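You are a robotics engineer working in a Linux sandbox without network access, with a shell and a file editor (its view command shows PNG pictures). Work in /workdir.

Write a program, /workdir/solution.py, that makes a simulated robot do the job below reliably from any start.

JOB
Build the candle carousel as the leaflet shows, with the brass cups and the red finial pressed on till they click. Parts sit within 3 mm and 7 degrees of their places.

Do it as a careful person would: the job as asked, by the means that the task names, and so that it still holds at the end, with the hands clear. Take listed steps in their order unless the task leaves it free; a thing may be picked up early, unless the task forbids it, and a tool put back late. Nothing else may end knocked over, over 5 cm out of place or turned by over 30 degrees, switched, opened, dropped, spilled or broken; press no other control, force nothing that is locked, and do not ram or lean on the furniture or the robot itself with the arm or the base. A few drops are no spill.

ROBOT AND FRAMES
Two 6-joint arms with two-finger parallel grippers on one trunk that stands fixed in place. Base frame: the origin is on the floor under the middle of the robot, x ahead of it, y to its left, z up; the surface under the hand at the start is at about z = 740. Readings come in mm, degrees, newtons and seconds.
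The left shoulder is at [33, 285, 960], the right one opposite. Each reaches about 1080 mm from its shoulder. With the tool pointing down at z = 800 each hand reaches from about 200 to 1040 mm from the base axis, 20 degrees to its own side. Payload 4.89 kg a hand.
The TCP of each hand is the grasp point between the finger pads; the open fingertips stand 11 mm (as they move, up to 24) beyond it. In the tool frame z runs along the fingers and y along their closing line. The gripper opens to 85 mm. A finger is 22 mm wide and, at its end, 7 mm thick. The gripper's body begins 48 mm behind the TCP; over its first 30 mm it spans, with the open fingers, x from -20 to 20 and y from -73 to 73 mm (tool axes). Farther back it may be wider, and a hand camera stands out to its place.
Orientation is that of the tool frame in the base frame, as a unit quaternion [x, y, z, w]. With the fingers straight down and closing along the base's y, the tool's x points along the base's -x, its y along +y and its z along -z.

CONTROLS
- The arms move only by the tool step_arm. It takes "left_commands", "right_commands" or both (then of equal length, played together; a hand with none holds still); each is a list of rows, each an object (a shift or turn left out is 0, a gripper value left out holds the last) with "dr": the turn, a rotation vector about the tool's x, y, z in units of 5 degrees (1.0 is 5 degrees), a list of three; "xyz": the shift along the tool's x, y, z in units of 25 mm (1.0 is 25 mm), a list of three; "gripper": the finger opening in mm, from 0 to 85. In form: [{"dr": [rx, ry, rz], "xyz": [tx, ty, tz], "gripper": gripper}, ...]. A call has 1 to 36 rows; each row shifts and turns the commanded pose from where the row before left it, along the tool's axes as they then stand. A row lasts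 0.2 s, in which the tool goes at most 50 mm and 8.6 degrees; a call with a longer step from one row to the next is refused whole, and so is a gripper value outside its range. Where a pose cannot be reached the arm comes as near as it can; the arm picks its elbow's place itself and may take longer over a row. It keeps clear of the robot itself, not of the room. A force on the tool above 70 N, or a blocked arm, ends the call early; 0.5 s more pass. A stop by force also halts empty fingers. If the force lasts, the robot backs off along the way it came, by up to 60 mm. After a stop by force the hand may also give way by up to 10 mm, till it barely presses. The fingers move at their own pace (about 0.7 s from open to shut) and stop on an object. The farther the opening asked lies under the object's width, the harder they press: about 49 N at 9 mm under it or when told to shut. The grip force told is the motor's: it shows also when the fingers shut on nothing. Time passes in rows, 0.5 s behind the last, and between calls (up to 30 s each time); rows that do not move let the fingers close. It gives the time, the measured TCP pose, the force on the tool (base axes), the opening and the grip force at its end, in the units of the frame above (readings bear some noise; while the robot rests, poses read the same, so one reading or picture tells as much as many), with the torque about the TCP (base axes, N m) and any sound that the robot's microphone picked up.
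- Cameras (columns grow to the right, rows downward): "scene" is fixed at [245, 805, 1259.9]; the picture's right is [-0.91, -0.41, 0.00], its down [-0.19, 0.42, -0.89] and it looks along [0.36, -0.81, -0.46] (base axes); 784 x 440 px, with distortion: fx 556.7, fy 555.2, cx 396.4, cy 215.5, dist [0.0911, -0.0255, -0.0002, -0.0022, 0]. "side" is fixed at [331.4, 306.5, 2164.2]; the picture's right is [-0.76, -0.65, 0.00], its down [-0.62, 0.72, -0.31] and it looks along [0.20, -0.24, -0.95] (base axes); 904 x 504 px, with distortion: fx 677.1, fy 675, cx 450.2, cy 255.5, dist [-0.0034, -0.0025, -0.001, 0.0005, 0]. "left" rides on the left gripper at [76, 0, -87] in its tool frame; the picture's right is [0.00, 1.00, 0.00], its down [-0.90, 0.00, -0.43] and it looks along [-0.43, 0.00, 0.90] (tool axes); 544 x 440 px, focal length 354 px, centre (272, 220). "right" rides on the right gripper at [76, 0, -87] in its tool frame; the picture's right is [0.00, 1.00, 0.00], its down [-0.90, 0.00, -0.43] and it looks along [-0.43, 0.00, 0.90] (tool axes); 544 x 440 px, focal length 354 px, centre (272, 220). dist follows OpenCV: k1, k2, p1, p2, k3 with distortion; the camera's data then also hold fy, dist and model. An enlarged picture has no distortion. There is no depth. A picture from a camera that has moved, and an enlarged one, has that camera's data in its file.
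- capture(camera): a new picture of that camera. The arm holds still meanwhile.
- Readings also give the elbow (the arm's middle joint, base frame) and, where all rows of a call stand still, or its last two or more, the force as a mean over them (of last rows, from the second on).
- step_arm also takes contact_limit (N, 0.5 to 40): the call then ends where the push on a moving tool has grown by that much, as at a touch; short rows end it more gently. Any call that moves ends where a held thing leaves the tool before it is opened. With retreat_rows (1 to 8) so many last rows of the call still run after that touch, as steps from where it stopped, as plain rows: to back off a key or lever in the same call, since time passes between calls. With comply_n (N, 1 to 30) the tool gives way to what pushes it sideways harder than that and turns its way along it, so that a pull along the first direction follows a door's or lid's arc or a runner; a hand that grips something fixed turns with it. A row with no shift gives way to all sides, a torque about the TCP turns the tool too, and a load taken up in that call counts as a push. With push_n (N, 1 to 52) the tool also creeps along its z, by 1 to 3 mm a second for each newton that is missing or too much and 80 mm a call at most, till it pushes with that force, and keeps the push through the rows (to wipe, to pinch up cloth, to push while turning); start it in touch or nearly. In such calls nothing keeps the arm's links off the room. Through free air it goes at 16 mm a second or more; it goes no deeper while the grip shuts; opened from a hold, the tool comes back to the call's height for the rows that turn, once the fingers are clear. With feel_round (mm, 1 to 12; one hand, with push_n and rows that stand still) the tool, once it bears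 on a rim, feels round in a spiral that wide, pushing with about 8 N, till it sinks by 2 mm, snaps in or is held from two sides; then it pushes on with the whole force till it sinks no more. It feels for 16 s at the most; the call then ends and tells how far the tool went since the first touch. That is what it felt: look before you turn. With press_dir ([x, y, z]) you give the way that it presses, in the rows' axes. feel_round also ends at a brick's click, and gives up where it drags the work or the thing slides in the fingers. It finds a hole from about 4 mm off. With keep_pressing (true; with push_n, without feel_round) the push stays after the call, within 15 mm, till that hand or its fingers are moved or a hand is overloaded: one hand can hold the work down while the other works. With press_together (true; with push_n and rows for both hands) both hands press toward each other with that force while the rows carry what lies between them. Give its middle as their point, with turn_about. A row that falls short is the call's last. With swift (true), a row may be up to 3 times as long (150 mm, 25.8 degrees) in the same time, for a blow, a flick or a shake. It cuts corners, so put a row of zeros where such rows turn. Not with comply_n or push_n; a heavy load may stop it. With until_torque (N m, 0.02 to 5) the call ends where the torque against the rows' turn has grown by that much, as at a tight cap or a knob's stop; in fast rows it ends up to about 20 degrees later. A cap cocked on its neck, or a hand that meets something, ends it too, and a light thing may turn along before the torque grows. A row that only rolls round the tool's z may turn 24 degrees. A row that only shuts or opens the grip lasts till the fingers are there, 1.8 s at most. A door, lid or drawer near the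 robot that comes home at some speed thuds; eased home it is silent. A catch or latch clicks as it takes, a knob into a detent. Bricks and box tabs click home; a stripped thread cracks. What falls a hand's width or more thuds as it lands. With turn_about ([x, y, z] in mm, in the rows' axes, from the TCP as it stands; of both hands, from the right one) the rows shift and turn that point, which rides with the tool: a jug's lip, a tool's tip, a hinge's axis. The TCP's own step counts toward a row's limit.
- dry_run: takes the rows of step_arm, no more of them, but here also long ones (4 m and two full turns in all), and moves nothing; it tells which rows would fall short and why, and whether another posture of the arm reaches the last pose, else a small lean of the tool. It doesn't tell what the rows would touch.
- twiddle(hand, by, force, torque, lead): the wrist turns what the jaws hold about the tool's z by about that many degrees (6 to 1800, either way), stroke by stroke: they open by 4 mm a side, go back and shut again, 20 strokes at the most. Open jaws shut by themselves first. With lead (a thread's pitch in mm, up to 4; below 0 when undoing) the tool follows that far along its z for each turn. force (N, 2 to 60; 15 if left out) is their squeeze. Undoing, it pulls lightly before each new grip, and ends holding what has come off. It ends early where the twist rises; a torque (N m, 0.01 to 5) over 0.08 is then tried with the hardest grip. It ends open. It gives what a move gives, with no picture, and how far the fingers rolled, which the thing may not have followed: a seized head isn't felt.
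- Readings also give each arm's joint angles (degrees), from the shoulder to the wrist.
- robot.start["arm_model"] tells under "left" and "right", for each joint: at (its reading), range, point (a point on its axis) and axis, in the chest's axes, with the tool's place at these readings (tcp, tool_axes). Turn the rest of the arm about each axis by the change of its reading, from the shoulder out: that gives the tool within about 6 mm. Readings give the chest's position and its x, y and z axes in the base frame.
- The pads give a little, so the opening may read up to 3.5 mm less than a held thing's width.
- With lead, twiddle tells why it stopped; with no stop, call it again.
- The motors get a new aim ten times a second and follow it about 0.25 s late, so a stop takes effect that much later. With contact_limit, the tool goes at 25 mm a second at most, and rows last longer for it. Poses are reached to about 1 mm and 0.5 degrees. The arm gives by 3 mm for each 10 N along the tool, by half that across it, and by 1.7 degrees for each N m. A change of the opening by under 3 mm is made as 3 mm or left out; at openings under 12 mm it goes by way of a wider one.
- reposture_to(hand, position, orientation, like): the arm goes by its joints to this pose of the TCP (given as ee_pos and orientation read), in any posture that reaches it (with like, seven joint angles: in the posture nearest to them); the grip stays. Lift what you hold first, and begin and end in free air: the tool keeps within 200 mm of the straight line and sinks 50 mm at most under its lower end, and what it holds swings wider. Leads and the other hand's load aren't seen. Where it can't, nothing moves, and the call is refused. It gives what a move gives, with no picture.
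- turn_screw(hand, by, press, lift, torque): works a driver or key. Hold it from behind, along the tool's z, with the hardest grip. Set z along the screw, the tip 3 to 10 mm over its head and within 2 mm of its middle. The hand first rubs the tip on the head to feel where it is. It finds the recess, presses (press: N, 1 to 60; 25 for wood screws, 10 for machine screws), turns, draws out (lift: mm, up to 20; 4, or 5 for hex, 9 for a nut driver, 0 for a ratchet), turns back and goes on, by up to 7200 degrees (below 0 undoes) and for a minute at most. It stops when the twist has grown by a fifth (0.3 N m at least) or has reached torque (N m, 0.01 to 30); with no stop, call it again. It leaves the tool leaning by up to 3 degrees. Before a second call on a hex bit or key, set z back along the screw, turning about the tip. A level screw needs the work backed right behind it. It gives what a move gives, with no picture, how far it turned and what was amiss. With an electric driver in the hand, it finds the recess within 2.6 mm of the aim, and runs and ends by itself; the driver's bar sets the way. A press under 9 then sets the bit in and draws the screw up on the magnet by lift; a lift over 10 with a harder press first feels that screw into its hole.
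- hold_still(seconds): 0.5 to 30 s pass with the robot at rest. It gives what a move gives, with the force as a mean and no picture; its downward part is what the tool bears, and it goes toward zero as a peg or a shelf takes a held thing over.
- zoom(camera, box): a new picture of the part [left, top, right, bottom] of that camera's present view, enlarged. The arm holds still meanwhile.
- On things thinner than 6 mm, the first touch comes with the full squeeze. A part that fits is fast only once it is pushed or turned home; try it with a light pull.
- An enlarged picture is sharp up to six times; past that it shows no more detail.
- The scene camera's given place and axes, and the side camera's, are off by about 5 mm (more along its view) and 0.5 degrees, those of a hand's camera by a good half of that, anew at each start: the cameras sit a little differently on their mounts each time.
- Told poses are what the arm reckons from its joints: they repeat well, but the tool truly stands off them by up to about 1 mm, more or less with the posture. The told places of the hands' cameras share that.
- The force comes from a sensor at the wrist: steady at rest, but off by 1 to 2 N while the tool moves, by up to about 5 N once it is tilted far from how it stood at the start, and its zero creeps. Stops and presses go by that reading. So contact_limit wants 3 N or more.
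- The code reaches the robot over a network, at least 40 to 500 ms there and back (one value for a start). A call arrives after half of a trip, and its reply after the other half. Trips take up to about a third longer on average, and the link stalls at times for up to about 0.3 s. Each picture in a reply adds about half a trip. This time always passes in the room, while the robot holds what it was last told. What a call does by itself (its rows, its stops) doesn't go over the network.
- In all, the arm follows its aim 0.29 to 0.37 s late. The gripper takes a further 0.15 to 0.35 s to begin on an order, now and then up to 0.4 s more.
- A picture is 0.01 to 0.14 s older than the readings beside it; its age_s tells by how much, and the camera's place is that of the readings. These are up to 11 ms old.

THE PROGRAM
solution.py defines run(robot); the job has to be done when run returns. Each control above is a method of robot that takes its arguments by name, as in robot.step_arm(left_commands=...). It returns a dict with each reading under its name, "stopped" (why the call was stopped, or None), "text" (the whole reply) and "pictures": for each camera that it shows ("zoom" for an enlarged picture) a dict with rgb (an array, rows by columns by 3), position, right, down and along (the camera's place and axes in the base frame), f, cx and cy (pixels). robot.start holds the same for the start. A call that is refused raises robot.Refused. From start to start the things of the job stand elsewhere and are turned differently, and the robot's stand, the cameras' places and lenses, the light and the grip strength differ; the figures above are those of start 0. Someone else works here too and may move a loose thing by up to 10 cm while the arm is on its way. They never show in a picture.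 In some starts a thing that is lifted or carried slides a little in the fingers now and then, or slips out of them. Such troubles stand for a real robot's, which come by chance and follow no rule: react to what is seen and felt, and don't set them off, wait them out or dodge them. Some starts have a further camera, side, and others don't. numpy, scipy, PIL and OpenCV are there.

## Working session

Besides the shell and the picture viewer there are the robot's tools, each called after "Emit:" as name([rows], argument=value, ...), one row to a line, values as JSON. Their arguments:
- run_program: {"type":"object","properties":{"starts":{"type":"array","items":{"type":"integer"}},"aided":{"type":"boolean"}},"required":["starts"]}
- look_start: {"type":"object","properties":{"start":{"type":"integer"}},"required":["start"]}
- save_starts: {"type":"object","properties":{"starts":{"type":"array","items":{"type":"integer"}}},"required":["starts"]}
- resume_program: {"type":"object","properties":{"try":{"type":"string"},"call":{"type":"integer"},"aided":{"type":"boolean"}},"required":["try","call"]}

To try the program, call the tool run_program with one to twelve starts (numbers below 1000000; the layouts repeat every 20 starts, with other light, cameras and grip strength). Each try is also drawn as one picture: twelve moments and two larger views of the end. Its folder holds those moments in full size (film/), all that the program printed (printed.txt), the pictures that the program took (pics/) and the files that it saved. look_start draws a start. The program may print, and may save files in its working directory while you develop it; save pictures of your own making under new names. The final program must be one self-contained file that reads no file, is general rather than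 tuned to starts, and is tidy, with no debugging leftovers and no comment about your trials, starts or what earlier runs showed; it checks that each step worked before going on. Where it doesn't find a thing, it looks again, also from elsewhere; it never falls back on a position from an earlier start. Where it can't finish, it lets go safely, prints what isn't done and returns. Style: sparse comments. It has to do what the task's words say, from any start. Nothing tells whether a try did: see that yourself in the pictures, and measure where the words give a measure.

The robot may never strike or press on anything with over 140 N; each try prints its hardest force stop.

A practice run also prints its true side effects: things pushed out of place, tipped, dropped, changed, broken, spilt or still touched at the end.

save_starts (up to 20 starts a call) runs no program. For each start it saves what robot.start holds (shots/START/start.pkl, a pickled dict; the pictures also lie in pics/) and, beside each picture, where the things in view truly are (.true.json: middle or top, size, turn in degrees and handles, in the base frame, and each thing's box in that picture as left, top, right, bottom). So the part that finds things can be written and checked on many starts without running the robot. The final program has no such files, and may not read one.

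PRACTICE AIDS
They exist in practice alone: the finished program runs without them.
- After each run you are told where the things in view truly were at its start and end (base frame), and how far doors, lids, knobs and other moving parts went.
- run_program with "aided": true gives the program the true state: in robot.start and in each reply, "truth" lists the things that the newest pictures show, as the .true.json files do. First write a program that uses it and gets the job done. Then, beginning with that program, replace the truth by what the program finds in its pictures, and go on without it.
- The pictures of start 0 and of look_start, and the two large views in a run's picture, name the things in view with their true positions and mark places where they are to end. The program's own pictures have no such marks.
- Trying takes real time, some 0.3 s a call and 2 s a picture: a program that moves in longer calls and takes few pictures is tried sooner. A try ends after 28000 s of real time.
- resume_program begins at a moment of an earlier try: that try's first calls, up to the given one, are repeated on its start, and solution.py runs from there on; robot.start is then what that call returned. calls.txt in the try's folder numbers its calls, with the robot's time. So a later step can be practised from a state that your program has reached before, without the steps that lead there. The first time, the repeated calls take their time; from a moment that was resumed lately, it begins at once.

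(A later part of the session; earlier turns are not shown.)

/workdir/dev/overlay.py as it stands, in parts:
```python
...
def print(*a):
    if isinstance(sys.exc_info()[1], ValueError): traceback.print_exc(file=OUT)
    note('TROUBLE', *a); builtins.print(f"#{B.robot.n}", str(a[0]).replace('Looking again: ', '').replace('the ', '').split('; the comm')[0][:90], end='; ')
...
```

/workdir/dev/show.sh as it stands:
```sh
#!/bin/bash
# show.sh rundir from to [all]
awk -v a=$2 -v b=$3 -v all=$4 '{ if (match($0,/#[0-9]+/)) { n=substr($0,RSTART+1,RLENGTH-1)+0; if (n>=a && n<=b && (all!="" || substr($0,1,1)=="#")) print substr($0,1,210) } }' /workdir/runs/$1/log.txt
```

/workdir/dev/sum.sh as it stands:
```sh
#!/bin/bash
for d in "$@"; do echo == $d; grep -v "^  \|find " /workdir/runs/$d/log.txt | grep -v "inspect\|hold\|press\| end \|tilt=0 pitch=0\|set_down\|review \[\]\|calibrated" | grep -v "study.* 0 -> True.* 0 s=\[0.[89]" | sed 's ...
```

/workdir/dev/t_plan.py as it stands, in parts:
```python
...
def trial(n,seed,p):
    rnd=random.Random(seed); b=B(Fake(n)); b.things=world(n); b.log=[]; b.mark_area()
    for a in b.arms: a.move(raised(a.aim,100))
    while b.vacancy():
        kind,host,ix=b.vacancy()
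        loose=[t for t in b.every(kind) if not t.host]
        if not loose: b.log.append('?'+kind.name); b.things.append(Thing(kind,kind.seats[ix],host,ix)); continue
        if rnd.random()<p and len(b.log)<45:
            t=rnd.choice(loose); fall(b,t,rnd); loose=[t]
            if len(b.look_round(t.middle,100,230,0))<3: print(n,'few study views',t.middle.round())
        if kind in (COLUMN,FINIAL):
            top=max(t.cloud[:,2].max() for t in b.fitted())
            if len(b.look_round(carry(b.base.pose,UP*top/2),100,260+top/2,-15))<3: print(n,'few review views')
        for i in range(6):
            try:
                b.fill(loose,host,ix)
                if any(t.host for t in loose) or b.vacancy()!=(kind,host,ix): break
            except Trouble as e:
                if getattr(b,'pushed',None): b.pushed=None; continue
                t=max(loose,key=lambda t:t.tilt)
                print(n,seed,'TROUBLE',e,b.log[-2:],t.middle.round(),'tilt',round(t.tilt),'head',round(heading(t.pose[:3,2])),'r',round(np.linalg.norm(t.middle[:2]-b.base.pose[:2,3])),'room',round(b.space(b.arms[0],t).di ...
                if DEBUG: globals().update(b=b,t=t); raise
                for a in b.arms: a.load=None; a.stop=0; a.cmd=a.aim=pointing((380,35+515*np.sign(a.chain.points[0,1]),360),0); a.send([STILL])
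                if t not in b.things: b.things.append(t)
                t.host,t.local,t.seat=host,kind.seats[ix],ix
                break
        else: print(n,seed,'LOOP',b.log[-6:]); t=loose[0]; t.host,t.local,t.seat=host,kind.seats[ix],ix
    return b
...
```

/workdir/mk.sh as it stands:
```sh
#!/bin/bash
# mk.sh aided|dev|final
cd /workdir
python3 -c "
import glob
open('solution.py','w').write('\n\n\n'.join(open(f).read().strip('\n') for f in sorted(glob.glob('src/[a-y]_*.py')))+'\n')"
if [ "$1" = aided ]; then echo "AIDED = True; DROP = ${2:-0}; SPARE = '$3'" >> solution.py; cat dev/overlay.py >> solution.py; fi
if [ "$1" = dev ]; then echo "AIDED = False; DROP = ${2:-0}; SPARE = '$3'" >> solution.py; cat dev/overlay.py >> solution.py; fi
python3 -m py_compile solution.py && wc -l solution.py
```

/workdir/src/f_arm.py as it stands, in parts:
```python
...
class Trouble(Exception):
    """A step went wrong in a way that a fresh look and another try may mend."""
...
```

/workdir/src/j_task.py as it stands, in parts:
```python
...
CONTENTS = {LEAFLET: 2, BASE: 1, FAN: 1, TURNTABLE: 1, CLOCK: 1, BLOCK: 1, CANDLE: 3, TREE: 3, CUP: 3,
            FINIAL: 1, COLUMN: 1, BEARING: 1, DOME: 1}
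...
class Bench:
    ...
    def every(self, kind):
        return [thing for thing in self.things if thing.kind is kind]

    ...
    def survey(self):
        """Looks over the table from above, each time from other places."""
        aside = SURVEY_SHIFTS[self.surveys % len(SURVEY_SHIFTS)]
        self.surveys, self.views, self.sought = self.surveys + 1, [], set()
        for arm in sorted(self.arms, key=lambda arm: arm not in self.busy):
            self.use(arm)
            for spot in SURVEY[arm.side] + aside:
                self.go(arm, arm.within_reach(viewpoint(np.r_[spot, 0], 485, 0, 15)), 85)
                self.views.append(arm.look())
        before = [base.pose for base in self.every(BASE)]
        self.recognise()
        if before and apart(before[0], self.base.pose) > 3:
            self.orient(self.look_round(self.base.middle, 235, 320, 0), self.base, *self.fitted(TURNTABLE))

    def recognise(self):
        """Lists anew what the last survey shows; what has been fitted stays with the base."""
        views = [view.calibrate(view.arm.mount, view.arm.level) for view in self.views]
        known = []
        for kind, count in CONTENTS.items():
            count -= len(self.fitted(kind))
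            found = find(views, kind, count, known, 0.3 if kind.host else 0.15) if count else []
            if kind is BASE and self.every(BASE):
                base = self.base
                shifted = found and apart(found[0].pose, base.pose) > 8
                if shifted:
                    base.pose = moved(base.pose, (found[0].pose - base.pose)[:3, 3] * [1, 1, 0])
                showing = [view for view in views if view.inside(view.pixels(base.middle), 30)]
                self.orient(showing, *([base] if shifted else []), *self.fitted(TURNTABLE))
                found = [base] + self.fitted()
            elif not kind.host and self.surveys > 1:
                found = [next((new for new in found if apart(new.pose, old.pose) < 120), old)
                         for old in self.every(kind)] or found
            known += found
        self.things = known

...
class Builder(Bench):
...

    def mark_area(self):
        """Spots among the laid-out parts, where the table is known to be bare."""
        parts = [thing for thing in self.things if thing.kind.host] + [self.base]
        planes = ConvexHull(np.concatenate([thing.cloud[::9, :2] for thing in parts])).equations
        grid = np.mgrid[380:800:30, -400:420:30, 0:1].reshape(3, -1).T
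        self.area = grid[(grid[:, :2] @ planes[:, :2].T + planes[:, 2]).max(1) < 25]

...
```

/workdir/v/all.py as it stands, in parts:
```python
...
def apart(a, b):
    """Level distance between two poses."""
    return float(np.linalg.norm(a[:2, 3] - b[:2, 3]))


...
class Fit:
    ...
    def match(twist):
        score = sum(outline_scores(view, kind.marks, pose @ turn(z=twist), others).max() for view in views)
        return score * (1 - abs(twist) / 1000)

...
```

Emit:
run_program(starts=[17,18,32,39])

```text
start 17: the program ran to its end; ended at 1154 s after 431 calls; force stops 0; side effects: none; picture: runs/021_start17/film.png
truly, at the start (base frame, mm): carousel base middle [618.0, 61.0, 769.0], turned -92.0 degrees; steel bearing middle [635.0, 231.0, 746.0], turned 92.0 degrees; white turntable middle [534.0, 354.0, 762.0], turned 51.0 degrees; wooden fir tree middle [793.0, 146.0, 767.0], turned 70.0 degrees; wooden fir tree middle [434.0, 175.0, 767.0], turned 72.0 degrees; wooden fir tree middle [729.0, 307.0, 767.0], turned -46.0 degrees; turned column middle [795.0, 228.0, 817.0], turned 111.0 degrees; fan wheel middle [754.0, -288.0, 757.0], turned -18.0 degrees; small red candle middle [579.0, -146.0, 781.0], turned 79.0 degrees; small red candle middle [570.0, -191.0, 781.0], turned 79.0 degrees; small red candle middle [562.0, -235.0, 781.0], turned 79.0 degrees; red finial middle [820.0, 284.0, 751.0], turned -156.0 degrees; brass candle cup middle [647.0, 422.0, 755.0], turned -34.0 degrees; brass candle cup middle [573.0, 223.0, 755.0], turned -163.0 degrees; brass candle cup middle [783.0, -68.0, 755.0], turned -75.0 degrees; candle block middle [570.0, -191.0, 751.0], turned 79.0 degrees
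truly, at the end (base frame, mm): carousel base middle [617.0, 62.0, 769.0], turned -92.0 degrees; steel bearing middle [617.0, 62.0, 767.0], turned 75.0 degrees; white turntable middle [617.0, 62.0, 795.0], turned 27.0 degrees; wooden fir tree middle [633.0, 30.0, 808.0], turned -23.0 degrees; wooden fir tree middle [636.0, 92.0, 808.0], turned 114.0 degrees; wooden fir tree middle [581.0, 64.0, 808.0], turned -79.0 degrees; turned column middle [616.0, 63.0, 880.0], turned 92.0 degrees; fan wheel middle [617.0, 63.0, 930.0], turned 12.0 degrees; small red candle middle [573.0, -7.0, 811.0], turned 92.0 degrees; small red candle middle [699.0, 59.0, 811.0], turned 63.0 degrees; small red candle middle [578.0, 134.0, 811.0], turned 107.0 degrees; red finial middle [616.0, 63.0, 965.0], turned -17.0 degrees; brass candle cup middle [578.0, 134.0, 776.0], turned -81.0 degrees; brass candle cup middle [698.0, 59.0, 776.0], turned -165.0 degrees; brass candle cup middle [573.0, -8.0, 776.0], turned -68.0 degrees; clock head middle [570.0, 545.0, 783.0], turned -90.0 degrees

start 18: the program ran to its end; ended at 1253 s after 435 calls; force stops 0; side effects: none; picture: runs/021_start18/film.png
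truly, at the start (base frame, mm): carousel base middle [745.0, 20.0, 769.0], turned -90.0 degrees; steel bearing middle [870.0, 307.0, 746.0], turned -69.0 degrees; white turntable middle [643.0, 364.0, 762.0], turned 71.0 degrees; wooden fir tree middle [678.0, -117.0, 767.0], turned 103.0 degrees; wooden fir tree middle [521.0, 92.0, 767.0], turned 124.0 degrees; wooden fir tree middle [753.0, 399.0, 767.0], turned -115.0 degrees; turned column middle [887.0, 227.0, 817.0], turned 92.0 degrees; fan wheel middle [723.0, -277.0, 757.0], turned 175.0 degrees; small red candle middle [572.0, -123.0, 781.0], turned 78.0 degrees; small red candle middle [563.0, -167.0, 781.0], turned 78.0 degrees; small red candle middle [554.0, -212.0, 781.0], turned 78.0 degrees; red finial middle [752.0, 306.0, 751.0], turned 157.0 degrees; brass candle cup middle [886.0, -89.0, 755.0], turned -171.0 degrees; brass candle cup middle [711.0, 186.0, 755.0], turned -141.0 degrees; brass candle cup middle [824.0, 205.0, 755.0], turned 47.0 degrees; candle block middle [563.0, -167.0, 751.0], turned 78.0 degrees
truly, at the end (base frame, mm): carousel base middle [744.0, 21.0, 769.0], turned -90.0 degrees; steel bearing middle [743.0, 21.0, 767.0], turned -55.0 degrees; white turntable middle [744.0, 21.0, 795.0], turned 29.0 degrees; wooden fir tree middle [708.0, 22.0, 808.0], turned 100.0 degrees; wooden fir tree middle [762.0, 52.0, 808.0], turned -172.0 degrees; wooden fir tree middle [762.0, -10.0, 808.0], turned -162.0 degrees; turned column middle [744.0, 21.0, 880.0], turned 77.0 degrees; fan wheel middle [744.0, 22.0, 930.0], turned -165.0 degrees; small red candle middle [702.0, -50.0, 811.0], turned 78.0 degrees; small red candle middle [703.0, 92.0, 811.0], turned 64.0 degrees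; small red candle middle [826.0, 20.0, 811.0], turned 64.0 degrees; red finial middle [744.0, 21.0, 965.0], turned -25.0 degrees; brass candle cup middle [703.0, 92.0, 776.0], turned 144.0 degrees; brass candle cup middle [826.0, 21.0, 776.0], turned -140.0 degrees; brass candle cup middle [703.0, -50.0, 776.0], turned 75.0 degrees; clock head middle [670.0, 495.0, 783.0], turned -90.0 degrees

start 32: the program ran to its end; ended at 1856 s after 601 calls; force stops 0; side effects: none; picture: runs/021_start32/film.png
truly, at the start (base frame, mm): carousel base middle [485.0, 49.0, 769.0], turned -170.0 degrees; steel bearing middle [716.0, 117.0, 746.0], turned 7.0 degrees; white turntable middle [485.0, 254.0, 762.0], turned 68.0 degrees; wooden fir tree middle [801.0, 232.0, 767.0], turned -23.0 degrees; wooden fir tree middle [685.0, 243.0, 767.0], turned -36.0 degrees; wooden fir tree middle [740.0, 179.0, 767.0], turned 65.0 degrees; turned column middle [768.0, 107.0, 817.0], turned 104.0 degrees; fan wheel middle [745.0, -368.0, 757.0], turned 173.0 degrees; small red candle middle [582.0, -136.0, 781.0], turned 70.0 degrees; small red candle middle [567.0, -178.0, 781.0], turned 70.0 degrees; small red candle middle [551.0, -220.0, 781.0], turned 70.0 degrees; red finial middle [816.0, -68.0, 751.0], turned -144.0 degrees; brass candle cup middle [732.0, -10.0, 755.0], turned 81.0 degrees; brass candle cup middle [671.0, 4.0, 755.0], turned 59.0 degrees; brass candle cup middle [756.0, -126.0, 755.0], turned 83.0 degrees; clear dome middle [745.0, 480.0, 834.0], turned 90.0 degrees
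truly, at the end (base frame, mm): carousel base middle [484.0, 49.0, 769.0], turned -170.0 degrees; steel bearing middle [484.0, 49.0, 767.0], turned 46.0 degrees; white turntable middle [485.0, 49.0, 795.0], turned 67.0 degrees; wooden fir tree middle [518.0, 36.0, 808.0], turned -44.0 degrees; wooden fir tree middle [480.0, 85.0, 808.0], turned -94.0 degrees; wooden fir tree middle [456.0, 27.0, 808.0], turned 95.0 degrees; turned column middle [484.0, 49.0, 880.0], turned 80.0 degrees; fan wheel middle [484.0, 49.0, 930.0], turned -127.0 degrees; small red candle middle [498.0, -32.0, 811.0], turned 94.0 degrees; small red candle middle [407.0, 77.0, 811.0], turned 79.0 degrees; small red candle middle [548.0, 102.0, 811.0], turned 65.0 degrees; red finial middle [484.0, 49.0, 965.0], turned 7.0 degrees; brass candle cup middle [498.0, -32.0, 776.0], turned 136.0 degrees; brass candle cup middle [548.0, 101.0, 776.0], turned 95.0 degrees; brass candle cup middle [408.0, 78.0, 776.0], turned 67.0 degrees; clock head middle [570.0, 445.0, 783.0], turned -90.0 degrees
#69 bearing has slipped out; #104 bearing is askew in fingers; #449 finial is not where it was; #504 finial has slipped out;

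start 39: the program ran to its end; ended at 1210 s after 440 calls; force stops 0; side effects: none; picture: runs/021_start39/film.png
truly, at the start (base frame, mm): carousel base middle [571.0, 67.0, 769.0], turned -91.0 degrees; steel bearing middle [696.0, 206.0, 746.0], turned 119.0 degrees; white turntable middle [595.0, 272.0, 762.0], turned -152.0 degrees; wooden fir tree middle [351.0, 192.0, 767.0], turned -38.0 degrees; wooden fir tree middle [775.0, 19.0, 767.0], turned 92.0 degrees; wooden fir tree middle [725.0, 450.0, 767.0], turned 174.0 degrees; turned column middle [752.0, 265.0, 817.0], turned 91.0 degrees; fan wheel middle [610.0, -147.0, 757.0], turned -89.0 degrees; small red candle middle [451.0, -103.0, 781.0], turned 73.0 degrees; small red candle middle [438.0, -146.0, 781.0], turned 73.0 degrees; small red candle middle [425.0, -189.0, 781.0], turned 73.0 degrees; red finial middle [726.0, 104.0, 751.0], turned -151.0 degrees; brass candle cup middle [743.0, 341.0, 755.0], turned -49.0 degrees; brass candle cup middle [777.0, 192.0, 755.0], turned -176.0 degrees; brass candle cup middle [764.0, -33.0, 755.0], turned -85.0 degrees; clock head middle [520.0, 545.0, 783.0], turned -90.0 degrees
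truly, at the end (base frame, mm): carousel base middle [572.0, 67.0, 769.0], turned -91.0 degrees; steel bearing middle [572.0, 67.0, 767.0], turned -168.0 degrees; white turntable middle [571.0, 68.0, 795.0], turned 149.0 degrees; wooden fir tree middle [590.0, 98.0, 808.0], turned 23.0 degrees; wooden fir tree middle [536.0, 68.0, 808.0], turned 61.0 degrees; wooden fir tree middle [589.0, 36.0, 808.0], turned 81.0 degrees; turned column middle [571.0, 68.0, 880.0], turned 75.0 degrees; fan wheel middle [572.0, 67.0, 930.0], turned -77.0 degrees; small red candle middle [529.0, -3.0, 811.0], turned 71.0 degrees; small red candle middle [533.0, 139.0, 811.0], turned 72.0 degrees; small red candle middle [653.0, 65.0, 811.0], turned 72.0 degrees; red finial middle [571.0, 68.0, 965.0], turned -4.0 degrees; brass candle cup middle [654.0, 65.0, 776.0], turned -37.0 degrees; brass candle cup middle [532.0, 139.0, 776.0], turned 166.0 degrees; brass candle cup middle [529.0, -3.0, 776.0], turned -69.0 degrees; clock head middle [520.0, 545.0, 783.0], turned -90.0 degrees
```

```bash
cd /workdir; dev/sum.sh $(cd runs; ls -d 021*); grep -H "find.* 0/\|find.* [12]/3" runs/021*/log.txt | cut -c1-150
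```

```text
== 021_start17
#379 take finial left tilt=88 pitch=58 lean=30 twist=157 width=20 gap=36
cpu 406 pictures 136
== 021_start18
#35 orient base -4.7 s=0.87
#383 take finial left tilt=88 pitch=58 lean=30 twist=156 width=20 gap=36
cpu 413 pictures 134
== 021_start32
#59 take bearing left tilt=0 pitch=15 lean=15 twist=2 width=22 gap=38
#69 TROUBLE the bearing has slipped out
#104 TROUBLE the bearing is askew in the fingers
#125 study bearing [520.  29.  28.] 0 -> True [521.  30.  27.] 1 s=[0.76, 0.85, 0.81] 
#125 take bearing left tilt=1 pitch=0 lean=1 twist=1 width=22 gap=38
#392 orient turntable -1.8 s=0.84
#449 TROUBLE the finial is not where it was
#471 study finial [813. -70.  11.] 87 -> True [816. -69.  10.] 87 s=[0.93, 0.91, 0.9] 
#478 take finial right tilt=87 pitch=85 lean=2 twist=21 width=20 gap=36
#493 take finial right tilt=88 pitch=58 lean=30 twist=160 width=20 gap=36
#504 TROUBLE the finial has slipped out
#527 study finial [748. -57.  11.] 88 -> True [749. -57.  10.] 88 s=[0.99, 0.88, 0.99] 
#534 take finial right tilt=88 pitch=55 lean=33 twist=26 width=20 gap=36
#550 take finial right tilt=88 pitch=58 lean=30 twist=160 width=20 gap=36
cpu 809 pictures 199
== 021_start39
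#321 orient turntable 1.7 s=0.85
#374 take finial left tilt=88 pitch=55 lean=33 twist=45 width=20 gap=36
#389 take finial left tilt=88 pitch=58 lean=30 twist=151 width=20 gap=36
cpu 409 pictures 140
runs/021_start18/log.txt:#16 find glass dome 0/1 next [0.32 [799 650   0] 0]
```

```bash
cd /workdir; dev/show.sh 021_start32 84 110 all | cut -c1-170; grep -h "find finial" runs/021_start32/log.txt; dev/show.sh 021_start32 444 450 | cut -c1-170; grep -h "find glass\|find clock" runs/0{16,17,18,20,21}*/log.txt | grep "^#[1-6][0-9] " | awk '{print $3,$4,$5,$6,$7,$8,$9,$10,$11}' | awk '{printf "%s | ", $0} NR%4==0 {print ""}' | cut -c1-200
```

```text
#84 find leaflet 2/2 [0.92 [867 -18   0] 0] [0.99 [869 668   0] 0] next
#84 find base 1/1 [0.86 [485  48   0] 0] next
#84 find fan wheel 1/1 [0.95 [ 745 -368    0] 0] next [0.23 [809 -69   0] 0]
#84 find turntable 1/1 [0.89 [485 253   0] 0] next
#84 find clock 1/1 [0.56 [572 443   0] 0] next [0.37 [576 468   0] 0]
#84 find candle block 1/1 [0.80 [ 567 -178    0] 0] next
#84 find candle 3/3 [0.84 [ 552 -220    6] 0] [0.83 [ 581 -136    6] 0] [0.88 [ 567 -178    6] 0] next
#84 find tree 3/3 [0.77 [684 241   0] 0] [0.77 [740 178   0] 0] [0.79 [801 231   0] 0] next
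#84 find brass cup 3/3 [0.86 [671   4   1] 0] [0.83 [731 -11   1] 0] [0.79 [ 756 -126    1] 0] next [0.58 [672  15  17] 103]
#84 find finial 1/1 [0.85 [800 -80  10] 88] next
#84 find column 1/1 [0.85 [767 106   1] 0] next
#84 find bearing 1/1 [0.93 [688 124   0] 0] next [0.62 [683 126  11] 90]
#84 find glass dome 1/1 [0.52 [748 479  -1] 0] next [0.22 [519 712   0] 0]
#84 find bearing 4/4 [0.93 [688 124   0] 0] [0.54 [641 626  11] 90] [0.53 [664 629  11] 90] [0.49 [604 625  11] 90] next [0.62 [683 126  11] 90]
  #85 t=323.4 r 23r  [379.3, -480.0, 1101.0] F [0.16, -0.57, 0.49] g 85.3 0.1  
  #86 t=331.8 l 36r  [705.5, 165.1, 912.5] F [-0.3, -0.7, -0.1] g 85.3 0.1  
  #87 t=333.2 l 3r  [705.9, 165.6, 912.2] F [-0.28, -0.57, 0.06] g 85.3 0.0  
  #89 t=340.0 l 27r  [665.9, 130.6, 867.7] F [-0.06, -0.63, -0.02] g 85.3 0.1  
  #91 t=345.2 l 20r  [677.1, 105.7, 867.1] F [-0.6, -0.24, -0.24] g 85.3 0.1  
#92 study bearing [688. 124.   6.] 0 -> True [688. 124.   6.] 0 s=[0.8, 0.85, 0.81] 
#92 take bearing left tilt=0 pitch=0 lean=0 twist=49 width=22 gap=38
  #93 t=354.9 l 31r  [639.3, 99.8, 830.4] F [-0.6, -0.52, -0.01] g 38.0 0.1  
#94 inspect bearing at [687.7 124.4   1.4] x=[-0.4  0.8  1.5  0.  -0.  -0. ] s=0.79 n=311 
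  #95 t=358.7 l 12r  [688.2, 125.9, 791.6] F [-0.23, -0.49, -0.08] g 38.0 0.0  
#96 inspect bearing at [687.9 124.3   0.9] x=[ 0.2 -0.1 -0.5  0.  -0.  -0. ] s=0.85 n=617 
  #97 t=360.3 l 2r  [688.2, 125.8, 791.6] F [-0.2, -0.5, 0.2] g 38.0 0.1  
  #98 t=362.1 l 5r {'contact_limit': 5} [688.1, 125.6, 767.6] F [-0.2, -0.4, 0.0] g 38.0 0.1  
  #99 t=364.1 l 3r  [688.1, 125.6, 767.9] F [-0.14, -0.44, 0.32] g 21.6 29.1  
#100 inspect bearing at [688.1 124.2   1.1] x=[ 0.2 -0.1  0.2  0.   0.  -0. ] s=0.93 n=287 
  #101 t=366.6 l 6r  [688.2, 125.5, 793.2] F [-0.1, -0.3, -1.0] g 21.6 29.3  
  #102 t=374.2 l 23r  [521.3, 33.6, 894.9] F [0.36, -0.27, -0.68] g 20.8 0.0  
#103 inspect base at [485.1  48.1  -0. ] x=[-0.3  0.2  0.   0.   0.   0.1] s=0.91 n=211 
#104 hold bearing x=[ 4.   0.   4.9  3.3 -0. ] s=0.25/14 held=[-0.1  0.  26.1] 0 
#104 TROUBLE Looking again: the bearing is askew in the fingers
  #105 t=376.2 l 3r  [521.5, 33.7, 895.0] F [0.34, -0.75, -0.36] g 12.0 0.1 stopped in row 1 (left hand): the held thing left the tool; the commanded pose is now the meas
  #106 t=378.9 l 9r  [521.3, 34.0, 945.0] F [-0.1, -0.6, -0.4] g 12.0 0.0  
  #107 t=383.5 l 18r  [372.3, 112.3, 1113.4] F [0.24, 0.03, -0.45] g 84.8 0.1  
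  #109 t=387.5 l 14r  [602.5, 112.2, 1113.3] F [-0.31, 0.09, -0.44] g 84.8 0.0  
#18 find finial 1/1 [0.67 [798 -80  10] 88] next [0.50 [810 -70   0] 0]
#59 find finial 1/1 [0.86 [801 -80  10] 88] next
#84 find finial 1/1 [0.85 [800 -80  10] 88] next
#119 find finial 1/1 [0.88 [810 -72   0] 0] next [0.78 [799 -81  11] 87]
#464 find finial 1/1 [0.80 [800 -81  11] 87] next [0.72 [809 -72   0] 0]
#464 find finial 2/4 [0.80 [800 -81  11] 87] [0.38 [810 -76  10] 88] next [0.72 [809 -72   0] 0]
#520 find finial 1/1 [0.90 [731 -55  11] 88] next
#520 find finial 3/4 [0.90 [731 -55  11] 88] [0.43 [753 -91  10] 88] [0.40 [742 -52  15] 108] next [0.82 [732 -55   9] 88]
#447 review [] twist -1.8 92 90 78 83 78 88 76 83 87 0 83 84 94 88 78 81 81 77 73 0 88 90 79 88 92 90 78 84 0 80 81 87 80 90 90 79
#447 take finial right tilt=0 pitch=0 lean=0 twist=1 width=20 gap=36
#449 inspect finial at [810.2 -72.2   0.2] x=[ 0.8 -0.3 -1.2 -0.   0.   0. ] s=0.42 n=159 
#449 TROUBLE Looking again: the finial is not where it was
clock 1/1 [0.81 [517 398 1] 0] next  | glass dome 1/1 [0.44 [695 434 0] 0] next | clock 1/1 [0.81 [518 396 0] 0] next  | glass dome 1/1 [0.44 [697 430 0] 0] next | 
clock 1/1 [0.84 [518 442 0] 0] next  | glass dome 1/1 [0.48 [694 479 1] 0] next | clock 1/1 [0.84 [519 445 0] 0] next  | glass dome 1/1 [0.47 [695 481 2] 0] next | 
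clock 1/1 [0.81 [518 491 0] 0] next  | glass dome 1/1 [0.52 [694 529 -1] 0] next | clock 1/1 [0.80 [520 493 -1] 0] next  | glass dome 1/1 [0.50 [695 532 0] 0] next | 
clock 1/1 [0.46 [624 443 0] 0] next [0.40 | glass dome 1/1 [0.46 [800 479 0] 0] next | clock 1/1 [0.46 [623 446 0] 0] next [0.38 | glass dome 1/1 [0.46 [799 481 -1] 0] next | 
clock 1/1 [0.61 [570 545 -1] 0] next [0.29 | glass dome 1/1 [0.51 [745 583 -2] 0] next | clock 1/1 [0.59 [570 545 -1] 0] next [0.33 | glass dome 1/1 [0.55 [745 584 0] 0] next | 
clock 1/1 [0.79 [524 493 0] 0] next  | glass dome 1/1 [0.51 [698 532 0] 0] next | clock 1/1 [0.75 [520 493 -1] 0] next  | glass dome 1/1 [0.53 [695 532 0] 0] next | 
clock 1/1 [0.77 [521 449 0] 0] next  | glass dome 1/1 [0.46 [699 487 0] 0] next | clock 1/1 [0.80 [521 447 0] 0] next  | glass dome 1/1 [0.43 [698 482 1] 0] next | 
clock 1/1 [0.72 [519 391 -1] 0] next [0.32 | glass dome 1/1 [0.43 [696 427 1] 0] next | clock 1/1 [0.70 [520 394 -1] 0] next  | glass dome 1/1 [0.42 [695 430 1] 0] next | 
clock 1/1 [0.56 [621 546 0] 0] next [0.26 | glass dome 1/1 [0.57 [795 585 1] 0] next | clock 1/1 [0.49 [622 545 0] 0] next [0.30 | glass dome 1/1 [0.55 [795 584 0] 0] next | 
clock 1/1 [0.54 [621 597 0] 0] next [0.30 | glass dome 1/1 [0.55 [795 635 0] 0] next | clock 1/1 [0.62 [619 596 1] 0] next [0.28 | glass dome 1/1 [0.47 [795 632 -1] 0] next | 
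clock 1/1 [0.44 [577 445 0] 0] next [0.43 | glass dome 1/1 [0.46 [750 482 -2] 0] next | clock 1/1 [0.41 [576 446 0] 0] next [0.36 | glass dome 1/1 [0.51 [747 482 -1] 0] next | 
clock 1/1 [0.74 [669 592 0] 0] next  | glass dome 1/1 [0.49 [847 629 0] 0] next | clock 1/1 [0.73 [670 594 0] 0] next  | glass dome 1/1 [0.43 [847 629 0] 0] next | 
clock 1/1 [0.57 [570 493 0] 0] next [0.26 | glass dome 1/1 [0.43 [745 533 -1] 0] next | clock 1/1 [0.60 [570 494 0] 0] next [0.33 | glass dome 1/1 [0.42 [748 532 -1] 0] next | 
clock 1/1 [0.74 [520 545 0] 0] next [0.26 | glass dome 1/1 [0.48 [696 582 1] 0] next | clock 1/1 [0.76 [518 546 0] 0] next [0.23 | glass dome 1/1 [0.48 [694 584 0] 0] next | 
clock 1/1 [0.67 [569 545 0] 0] next [0.25 | glass dome 1/1 [0.54 [745 582 -1] 0] next | clock 1/1 [0.66 [569 544 0] 0] next [0.27 | glass dome 1/1 [0.55 [746 582 0] 0] next | 
clock 1/1 [0.72 [518 544 -1] 0] next [0.22 | glass dome 1/1 [0.48 [694 581 0] 0] next | clock 1/1 [0.74 [520 545 0] 0] next [0.19 | glass dome 1/1 [0.46 [695 583 0] 0] next | 
clock 1/1 [0.60 [575 545 0] 0] next [0.28 | glass dome 1/1 [0.56 [750 583 -1] 0] next | clock 1/1 [0.71 [570 544 -1] 0] next [0.24 | glass dome 1/1 [0.57 [747 582 0] 0] next | 
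clock 1/1 [0.42 [671 492 0] 0] next [0.32 | glass dome 0/1 next [0.32 [799 650 0] 0] | clock 1/1 [0.52 [671 496 0] 0] next [0.32 | glass dome 1/1 [0.38 [845 531 1] 0] next | 
clock 1/1 [0.49 [579 446 0] 0] next [0.42 | glass dome 1/1 [0.50 [749 479 -1] 0] next | clock 1/1 [0.81 [569 443 0] 0] next  | glass dome 1/1 [0.56 [746 481 0] 0] next | 
clock 1/1 [0.75 [521 548 1] 0] next [0.20 | glass dome 1/1 [0.46 [697 585 -2] 0] next | clock 1/1 [0.76 [519 545 0] 0] next [0.21 | glass dome 1/1 [0.53 [695 583 0] 0] next | 
```

```bash
cd /workdir && grep -h "find leaflet" runs/0{16,17,18,20,21}*/log.txt | awk '{print $4}' | sort | uniq -c; grep -h "find candle block" runs/0{16,17,18,20,21}*/log.txt | awk '{print $5}' | sort | uniq -c; python3 - <<'E'
import re,glob,collections,numpy as np
d=collections.defaultdict(list)
for f in glob.glob('/workdir/runs/0[12][0-9]*/log.txt'):
    if int(f.split('/')[3][:3])<13: continue
    L=[l for l in open(f) if l.startswith('#')]
    for i,l in enumerate(L):
        if ' take ' in l:
            for k,m in enumerate(L[i+1:i+3]):
                r=re.match(r'#\d+ inspect (.*) at .*s=([\d.]+)',m)
                if r: d[r[1],k].append(float(r[2]))
for k in sorted(d): print(k,len(d[k]),np.sort(d[k])[:10])
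E
```

```text
      8 1/2
     51 2/2
     59 1/1
('bearing', 0) 42 [0.67 0.69 0.71 0.72 0.73 0.73 0.74 0.74 0.74 0.74]
('bearing', 1) 41 [0.54 0.62 0.64 0.65 0.66 0.66 0.71 0.73 0.74 0.74]
('brass cup', 0) 125 [0.24 0.24 0.31 0.75 0.75 0.76 0.78 0.78 0.78 0.79]
('brass cup', 1) 122 [0.16 0.2  0.7  0.71 0.71 0.71 0.72 0.73 0.73 0.73]
('candle', 0) 97 [0.59 0.86 0.88 0.88 0.88 0.88 0.89 0.89 0.89 0.89]
('candle', 1) 97 [0.58 0.84 0.86 0.87 0.87 0.87 0.88 0.88 0.89 0.89]
('column', 0) 42 [0.54 0.76 0.77 0.77 0.77 0.78 0.78 0.78 0.78 0.78]
('column', 1) 42 [0.31 0.79 0.79 0.79 0.79 0.8  0.8  0.8  0.8  0.81]
('fan wheel', 0) 39 [0.46 0.87 0.88 0.88 0.88 0.88 0.89 0.89 0.89 0.89]
('fan wheel', 1) 39 [0.18 0.25 0.86 0.87 0.88 0.88 0.88 0.88 0.88 0.88]
('finial', 0) 92 [0.28 0.42 0.81 0.81 0.82 0.83 0.84 0.85 0.87 0.87]
('finial', 1) 90 [0.03 0.7  0.72 0.75 0.75 0.76 0.78 0.78 0.8  0.81]
('tree', 0) 157 [0.4  0.69 0.72 0.75 0.77 0.77 0.78 0.78 0.81 0.82]
('tree', 1) 156 [0.65 0.66 0.67 0.7  0.7  0.71 0.72 0.73 0.74 0.74]
('turntable', 0) 41 [0.75 0.81 0.82 0.83 0.83 0.83 0.83 0.83 0.84 0.84]
('turntable', 1) 41 [0.11 0.74 0.82 0.82 0.82 0.83 0.83 0.83 0.83 0.83]
```

```bash
cd /workdir && grep -H "find leaflet 1/2" runs/0{16,17,18,20,21}*/log.txt | cut -c1-120; python3 - <<'E'
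def edit(f, pairs):
    s=open(f).read()
    for a,b in pairs:
        assert s.count(a)==1,(f,a,s.count(a))
        s=s.replace(a,b)
    open(f,'w').write(s)
edit('src/j_task.py',[("""                found = [next((new for new in found if apart(new.pose, old.pose) < 120), old)
                         for old in self.every(kind)] or found
""","""                unseen = [old for old in self.every(kind) if all(apart(new.pose, old.pose) > 120 for new in found)]
                found = (unseen + found)[:count]
"""),
("""            self.recognise()
            self.mark_area()
""","""            self.take_stock()
"""),
('''    def mark_area(self):
        """Spots among the laid-out parts, where the table is known to be bare."""
''','''    def take_stock(self):
        """Makes sure that all is found, and notes spots among the parts, where the table is known to go on."""
        self.recognise()
        for kind, count in CONTENTS.items():
            if len(self.every(kind)) < (count if kind.host else 1) and self.surveys < 4:
                raise Trouble(f"a {kind.name} is not in sight")
''')])
edit('dev/t_plan.py',[("b.mark_area()","b.recognise=lambda:0; b.surveys=9; b.take_stock()")])
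E
./mk.sh dev; rm -f runs/021*/log.pkl
```

```text
runs/017_start5/log.txt:#214 find leaflet 1/2 [0.93 [869  70   0] 0] next [0.62 [869 120   0] 0]
runs/018_start10/log.txt:#57 find leaflet 1/2 [0.81 [912  42  -2] 0] next [0.61 [914 -26   0] 0]
runs/018_start10/log.txt:#397 find leaflet 1/2 [0.90 [911  46   1] 0] next [0.75 [914 -40   1] 0]
runs/018_start11/log.txt:#17 find leaflet 1/2 [0.79 [916 123   1] 0] next [0.60 [917 232   0] 0]
runs/018_start11/log.txt:#57 find leaflet 1/2 [0.94 [919 120  -1] 0] next [0.62 [918 238   0] 0]
runs/018_start9/log.txt:#17 find leaflet 1/2 [0.92 [956 149   1] 0] next [0.59 [957 232   0] 0]
runs/018_start9/log.txt:#59 find leaflet 1/2 [0.91 [954 152   1] 0] next [0.60 [955 224   0] 0]
runs/021_start32/log.txt:#520 find leaflet 1/2 [0.96 [866 -18   2] 0] next [0.63 [977 -12   2] 0]
1983 solution.py
```

Emit:
run_program(starts=[40,44,49,51])

```text
start 40: the program ran to its end; ended at 1724 s after 559 calls; force stops 0; side effects: none; picture: runs/022_start40/film.png
truly, at the start (base frame, mm): carousel base middle [523.0, 58.0, 769.0], turned 44.0 degrees; steel bearing middle [805.0, 328.0, 746.0], turned -58.0 degrees; white turntable middle [498.0, 292.0, 762.0], turned 153.0 degrees; wooden fir tree middle [762.0, 25.0, 767.0], turned -13.0 degrees; wooden fir tree middle [687.0, 315.0, 767.0], turned 174.0 degrees; wooden fir tree middle [705.0, 208.0, 767.0], turned 3.0 degrees; turned column middle [774.0, 147.0, 817.0], turned 72.0 degrees; fan wheel middle [793.0, -308.0, 757.0], turned 75.0 degrees; small red candle middle [595.0, -203.0, 781.0], turned 105.0 degrees; small red candle middle [607.0, -247.0, 781.0], turned 105.0 degrees; small red candle middle [618.0, -290.0, 781.0], turned 105.0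 degrees; red finial middle [847.0, 228.0, 751.0], turned -93.0 degrees; brass candle cup middle [729.0, -47.0, 755.0], turned 123.0 degrees; brass candle cup middle [802.0, 91.0, 755.0], turned 32.0 degrees; brass candle cup middle [808.0, -102.0, 755.0], turned 63.0 degrees; candle block middle [607.0, -247.0, 751.0], turned 105.0 degrees
truly, at the end (base frame, mm): carousel base middle [521.0, 57.0, 769.0], turned 43.0 degrees; steel bearing middle [521.0, 57.0, 767.0], turned -91.0 degrees; white turntable middle [521.0, 57.0, 795.0], turned 162.0 degrees; wooden fir tree middle [545.0, 31.0, 808.0], turned -30.0 degrees; wooden fir tree middle [532.0, 92.0, 808.0], turned 97.0 degrees; wooden fir tree middle [486.0, 50.0, 808.0], turned 2.0 degrees; turned column middle [521.0, 57.0, 880.0], turned 53.0 degrees; fan wheel middle [521.0, 57.0, 930.0], turned 116.0 degrees; small red candle middle [498.0, -21.0, 811.0], turned 134.0 degrees; small red candle middle [465.0, 117.0, 811.0], turned 177.0 degrees; small red candle middle [601.0, 76.0, 811.0], turned 163.0 degrees; red finial middle [521.0, 57.0, 965.0], turned 56.0 degrees; brass candle cup middle [601.0, 76.0, 776.0], turned 140.0 degrees; brass candle cup middle [498.0, -21.0, 776.0], turned -29.0 degrees; brass candle cup middle [465.0, 117.0, 776.0], turned 21.0 degrees; clock head middle [620.0, 495.0, 783.0], turned -90.0 degrees
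#221 brass cup has slipped out; #416 fan wheel is not where it was; #479 finial is not where it was;

start 44: the program ran to its end; ended at 1271 s after 465 calls; force stops 0; side effects: none; picture: runs/022_start44/film.png
truly, at the start (base frame, mm): carousel base middle [660.0, 4.0, 769.0], turned -95.0 degrees; steel bearing middle [723.0, 146.0, 746.0], turned -82.0 degrees; white turntable middle [567.0, 257.0, 762.0], turned -88.0 degrees; wooden fir tree middle [892.0, 222.0, 767.0], turned 132.0 degrees; wooden fir tree middle [645.0, 345.0, 767.0], turned 48.0 degrees; wooden fir tree middle [672.0, 240.0, 767.0], turned 29.0 degrees; turned column middle [859.0, 1.0, 817.0], turned 54.0 degrees; fan wheel middle [772.0, -331.0, 757.0], turned -163.0 degrees; small red candle middle [594.0, -247.0, 781.0], turned 100.0 degrees; small red candle middle [602.0, -292.0, 781.0], turned 100.0 degrees; small red candle middle [610.0, -336.0, 781.0], turned 100.0 degrees; red finial middle [747.0, 216.0, 751.0], turned 161.0 degrees; brass candle cup middle [773.0, 281.0, 755.0], turned -164.0 degrees; brass candle cup middle [839.0, 75.0, 755.0], turned 77.0 degrees; brass candle cup middle [822.0, -181.0, 755.0], turned 178.0 degrees; candle block middle [602.0, -292.0, 751.0], turned 100.0 degrees
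truly, at the end (base frame, mm): carousel base middle [659.0, 4.0, 769.0], turned -95.0 degrees; steel bearing middle [659.0, 4.0, 767.0], turned -102.0 degrees; white turntable middle [660.0, 4.0, 795.0], turned -95.0 degrees; wooden fir tree middle [675.0, -28.0, 808.0], turned 97.0 degrees; wooden fir tree middle [680.0, 34.0, 808.0], turned 72.0 degrees; wooden fir tree middle [624.0, 7.0, 808.0], turned 8.0 degrees; turned column middle [660.0, 4.0, 880.0], turned 64.0 degrees; fan wheel middle [660.0, 4.0, 930.0], turned -124.0 degrees; small red candle middle [612.0, -63.0, 811.0], turned 125.0 degrees; small red candle middle [624.0, 78.0, 811.0], turned -175.0 degrees; small red candle middle [741.0, -3.0, 811.0], turned 169.0 degrees; red finial middle [660.0, 4.0, 965.0], turned -17.0 degrees; brass candle cup middle [741.0, -3.0, 776.0], turned 177.0 degrees; brass candle cup middle [612.0, -63.0, 776.0], turned 132.0 degrees; brass candle cup middle [624.0, 79.0, 776.0], turned -101.0 degrees; clock head middle [620.0, 445.0, 783.0], turned -90.0 degrees

start 49: the program ran to its end; ended at 1186 s after 442 calls; force stops 0; side effects: none; picture: runs/022_start49/film.png
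truly, at the start (base frame, mm): carousel base middle [541.0, 119.0, 769.0], turned -97.0 degrees; steel bearing middle [731.0, 171.0, 746.0], turned -48.0 degrees; white turntable middle [780.0, 456.0, 762.0], turned -117.0 degrees; wooden fir tree middle [890.0, 169.0, 767.0], turned 55.0 degrees; wooden fir tree middle [674.0, 336.0, 767.0], turned -147.0 degrees; wooden fir tree middle [751.0, 250.0, 767.0], turned -112.0 degrees; turned column middle [894.0, 333.0, 817.0], turned 97.0 degrees; fan wheel middle [806.0, -160.0, 757.0], turned -46.0 degrees; small red candle middle [587.0, -61.0, 781.0], turned 101.0 degrees; small red candle middle [596.0, -105.0, 781.0], turned 101.0 degrees; small red candle middle [605.0, -149.0, 781.0], turned 101.0 degrees; red finial middle [846.0, 239.0, 751.0], turned 3.0 degrees; brass candle cup middle [907.0, 395.0, 755.0], turned -94.0 degrees; brass candle cup middle [784.0, 165.0, 755.0], turned 102.0 degrees; brass candle cup middle [858.0, 67.0, 755.0], turned -144.0 degrees; clock head middle [670.0, 595.0, 783.0], turned -90.0 degrees
truly, at the end (base frame, mm): carousel base middle [540.0, 120.0, 769.0], turned -97.0 degrees; steel bearing middle [540.0, 121.0, 767.0], turned -57.0 degrees; white turntable middle [540.0, 120.0, 795.0], turned -96.0 degrees; wooden fir tree middle [554.0, 88.0, 808.0], turned 18.0 degrees; wooden fir tree middle [561.0, 149.0, 808.0], turned -122.0 degrees; wooden fir tree middle [504.0, 124.0, 808.0], turned -119.0 degrees; turned column middle [540.0, 121.0, 880.0], turned 76.0 degrees; fan wheel middle [540.0, 121.0, 930.0], turned -36.0 degrees; small red candle middle [491.0, 54.0, 811.0], turned 124.0 degrees; small red candle middle [507.0, 195.0, 811.0], turned 95.0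 degrees; small red candle middle [621.0, 110.0, 811.0], turned 169.0 degrees; red finial middle [540.0, 121.0, 965.0], turned 56.0 degrees; brass candle cup middle [491.0, 55.0, 776.0], turned -101.0 degrees; brass candle cup middle [621.0, 110.0, 776.0], turned 93.0 degrees; brass candle cup middle [508.0, 196.0, 776.0], turned -167.0 degrees; clock head middle [670.0, 595.0, 783.0], turned -90.0 degrees

start 51: the program ran to its end; ended at 1390 s after 492 calls; force stops 0; side effects: none; picture: runs/022_start51/film.png
truly, at the start (base frame, mm): carousel base middle [578.0, 209.0, 769.0], turned -96.0 degrees; steel bearing middle [789.0, 131.0, 746.0], turned 113.0 degrees; white turntable middle [580.0, 427.0, 762.0], turned 106.0 degrees; wooden fir tree middle [729.0, 298.0, 767.0], turned -154.0 degrees; wooden fir tree middle [776.0, 383.0, 767.0], turned 2.0 degrees; wooden fir tree middle [850.0, 374.0, 767.0], turned 91.0 degrees; turned column middle [864.0, 291.0, 817.0], turned 72.0 degrees; fan wheel middle [739.0, -132.0, 757.0], turned -70.0 degrees; small red candle middle [581.0, 23.0, 781.0], turned 85.0 degrees; small red candle middle [577.0, -21.0, 781.0], turned 85.0 degrees; small red candle middle [572.0, -66.0, 781.0], turned 85.0 degrees; red finial middle [677.0, 28.0, 751.0], turned -55.0 degrees; brass candle cup middle [839.0, 215.0, 755.0], turned 123.0 degrees; brass candle cup middle [845.0, 127.0, 755.0], turned -64.0 degrees; brass candle cup middle [808.0, 65.0, 755.0], turned 168.0 degrees; candle block middle [577.0, -21.0, 751.0], turned 85.0 degrees
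truly, at the end (base frame, mm): carousel base middle [577.0, 210.0, 769.0], turned -97.0 degrees; steel bearing middle [576.0, 210.0, 767.0], turned 122.0 degrees; white turntable middle [576.0, 210.0, 795.0], turned 23.0 degrees; wooden fir tree middle [598.0, 238.0, 808.0], turned -114.0 degrees; wooden fir tree middle [540.0, 214.0, 808.0], turned -20.0 degrees; wooden fir tree middle [590.0, 177.0, 808.0], turned 84.0 degrees; turned column middle [576.0, 209.0, 880.0], turned 51.0 degrees; fan wheel middle [576.0, 210.0, 930.0], turned -37.0 degrees; small red candle middle [528.0, 143.0, 811.0], turned 95.0 degrees; small red candle middle [544.0, 285.0, 811.0], turned 79.0 degrees; small red candle middle [658.0, 200.0, 811.0], turned 79.0 degrees; red finial middle [576.0, 209.0, 965.0], turned -22.0 degrees; brass candle cup middle [544.0, 285.0, 776.0], turned 58.0 degrees; brass candle cup middle [528.0, 144.0, 776.0], turned -12.0 degrees; brass candle cup middle [658.0, 200.0, 776.0], turned 179.0 degrees; clock head middle [620.0, 595.0, 783.0], turned -90.0 degrees
#192 brass cup is not where it was;
```

```bash
cd /workdir; dev/sum.sh $(cd runs; ls -d 022*) | grep -v "take finial"; grep -H "find.* 0/\|find.* [12]/3" runs/022*/log.txt | cut -c1-150
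```

```text
== 022_start40
#221 TROUBLE the brass cup has slipped out
#416 TROUBLE the fan wheel is not where it was
#479 TROUBLE the finial is not where it was
#502 study finial [848. 227.  10.] 88 -> True [848. 227.  10.] 88 s=[0.84, 0.94, 0.82] 
cpu 741 pictures 182
== 022_start44
#327 align -3.8
#344 take column left tilt=0 pitch=15 lean=15 twist=3 width=7 gap=23
cpu 458 pictures 146
== 022_start49
cpu 434 pictures 140
== 022_start51
#192 TROUBLE the brass cup is not where it was
#368 orient turntable -1.5 s=0.83
cpu 559 pictures 155
runs/022_start40/log.txt:#431 find fan wheel 0/1 next [0.44 [ 801 -385    0] 0]
runs/022_start40/log.txt:#431 find glass dome 0/1 next [0.21 [631 521   0] 0]
runs/022_start51/log.txt:#207 find glass dome 0/1 next [0.22 [657 628   0] 0]
```

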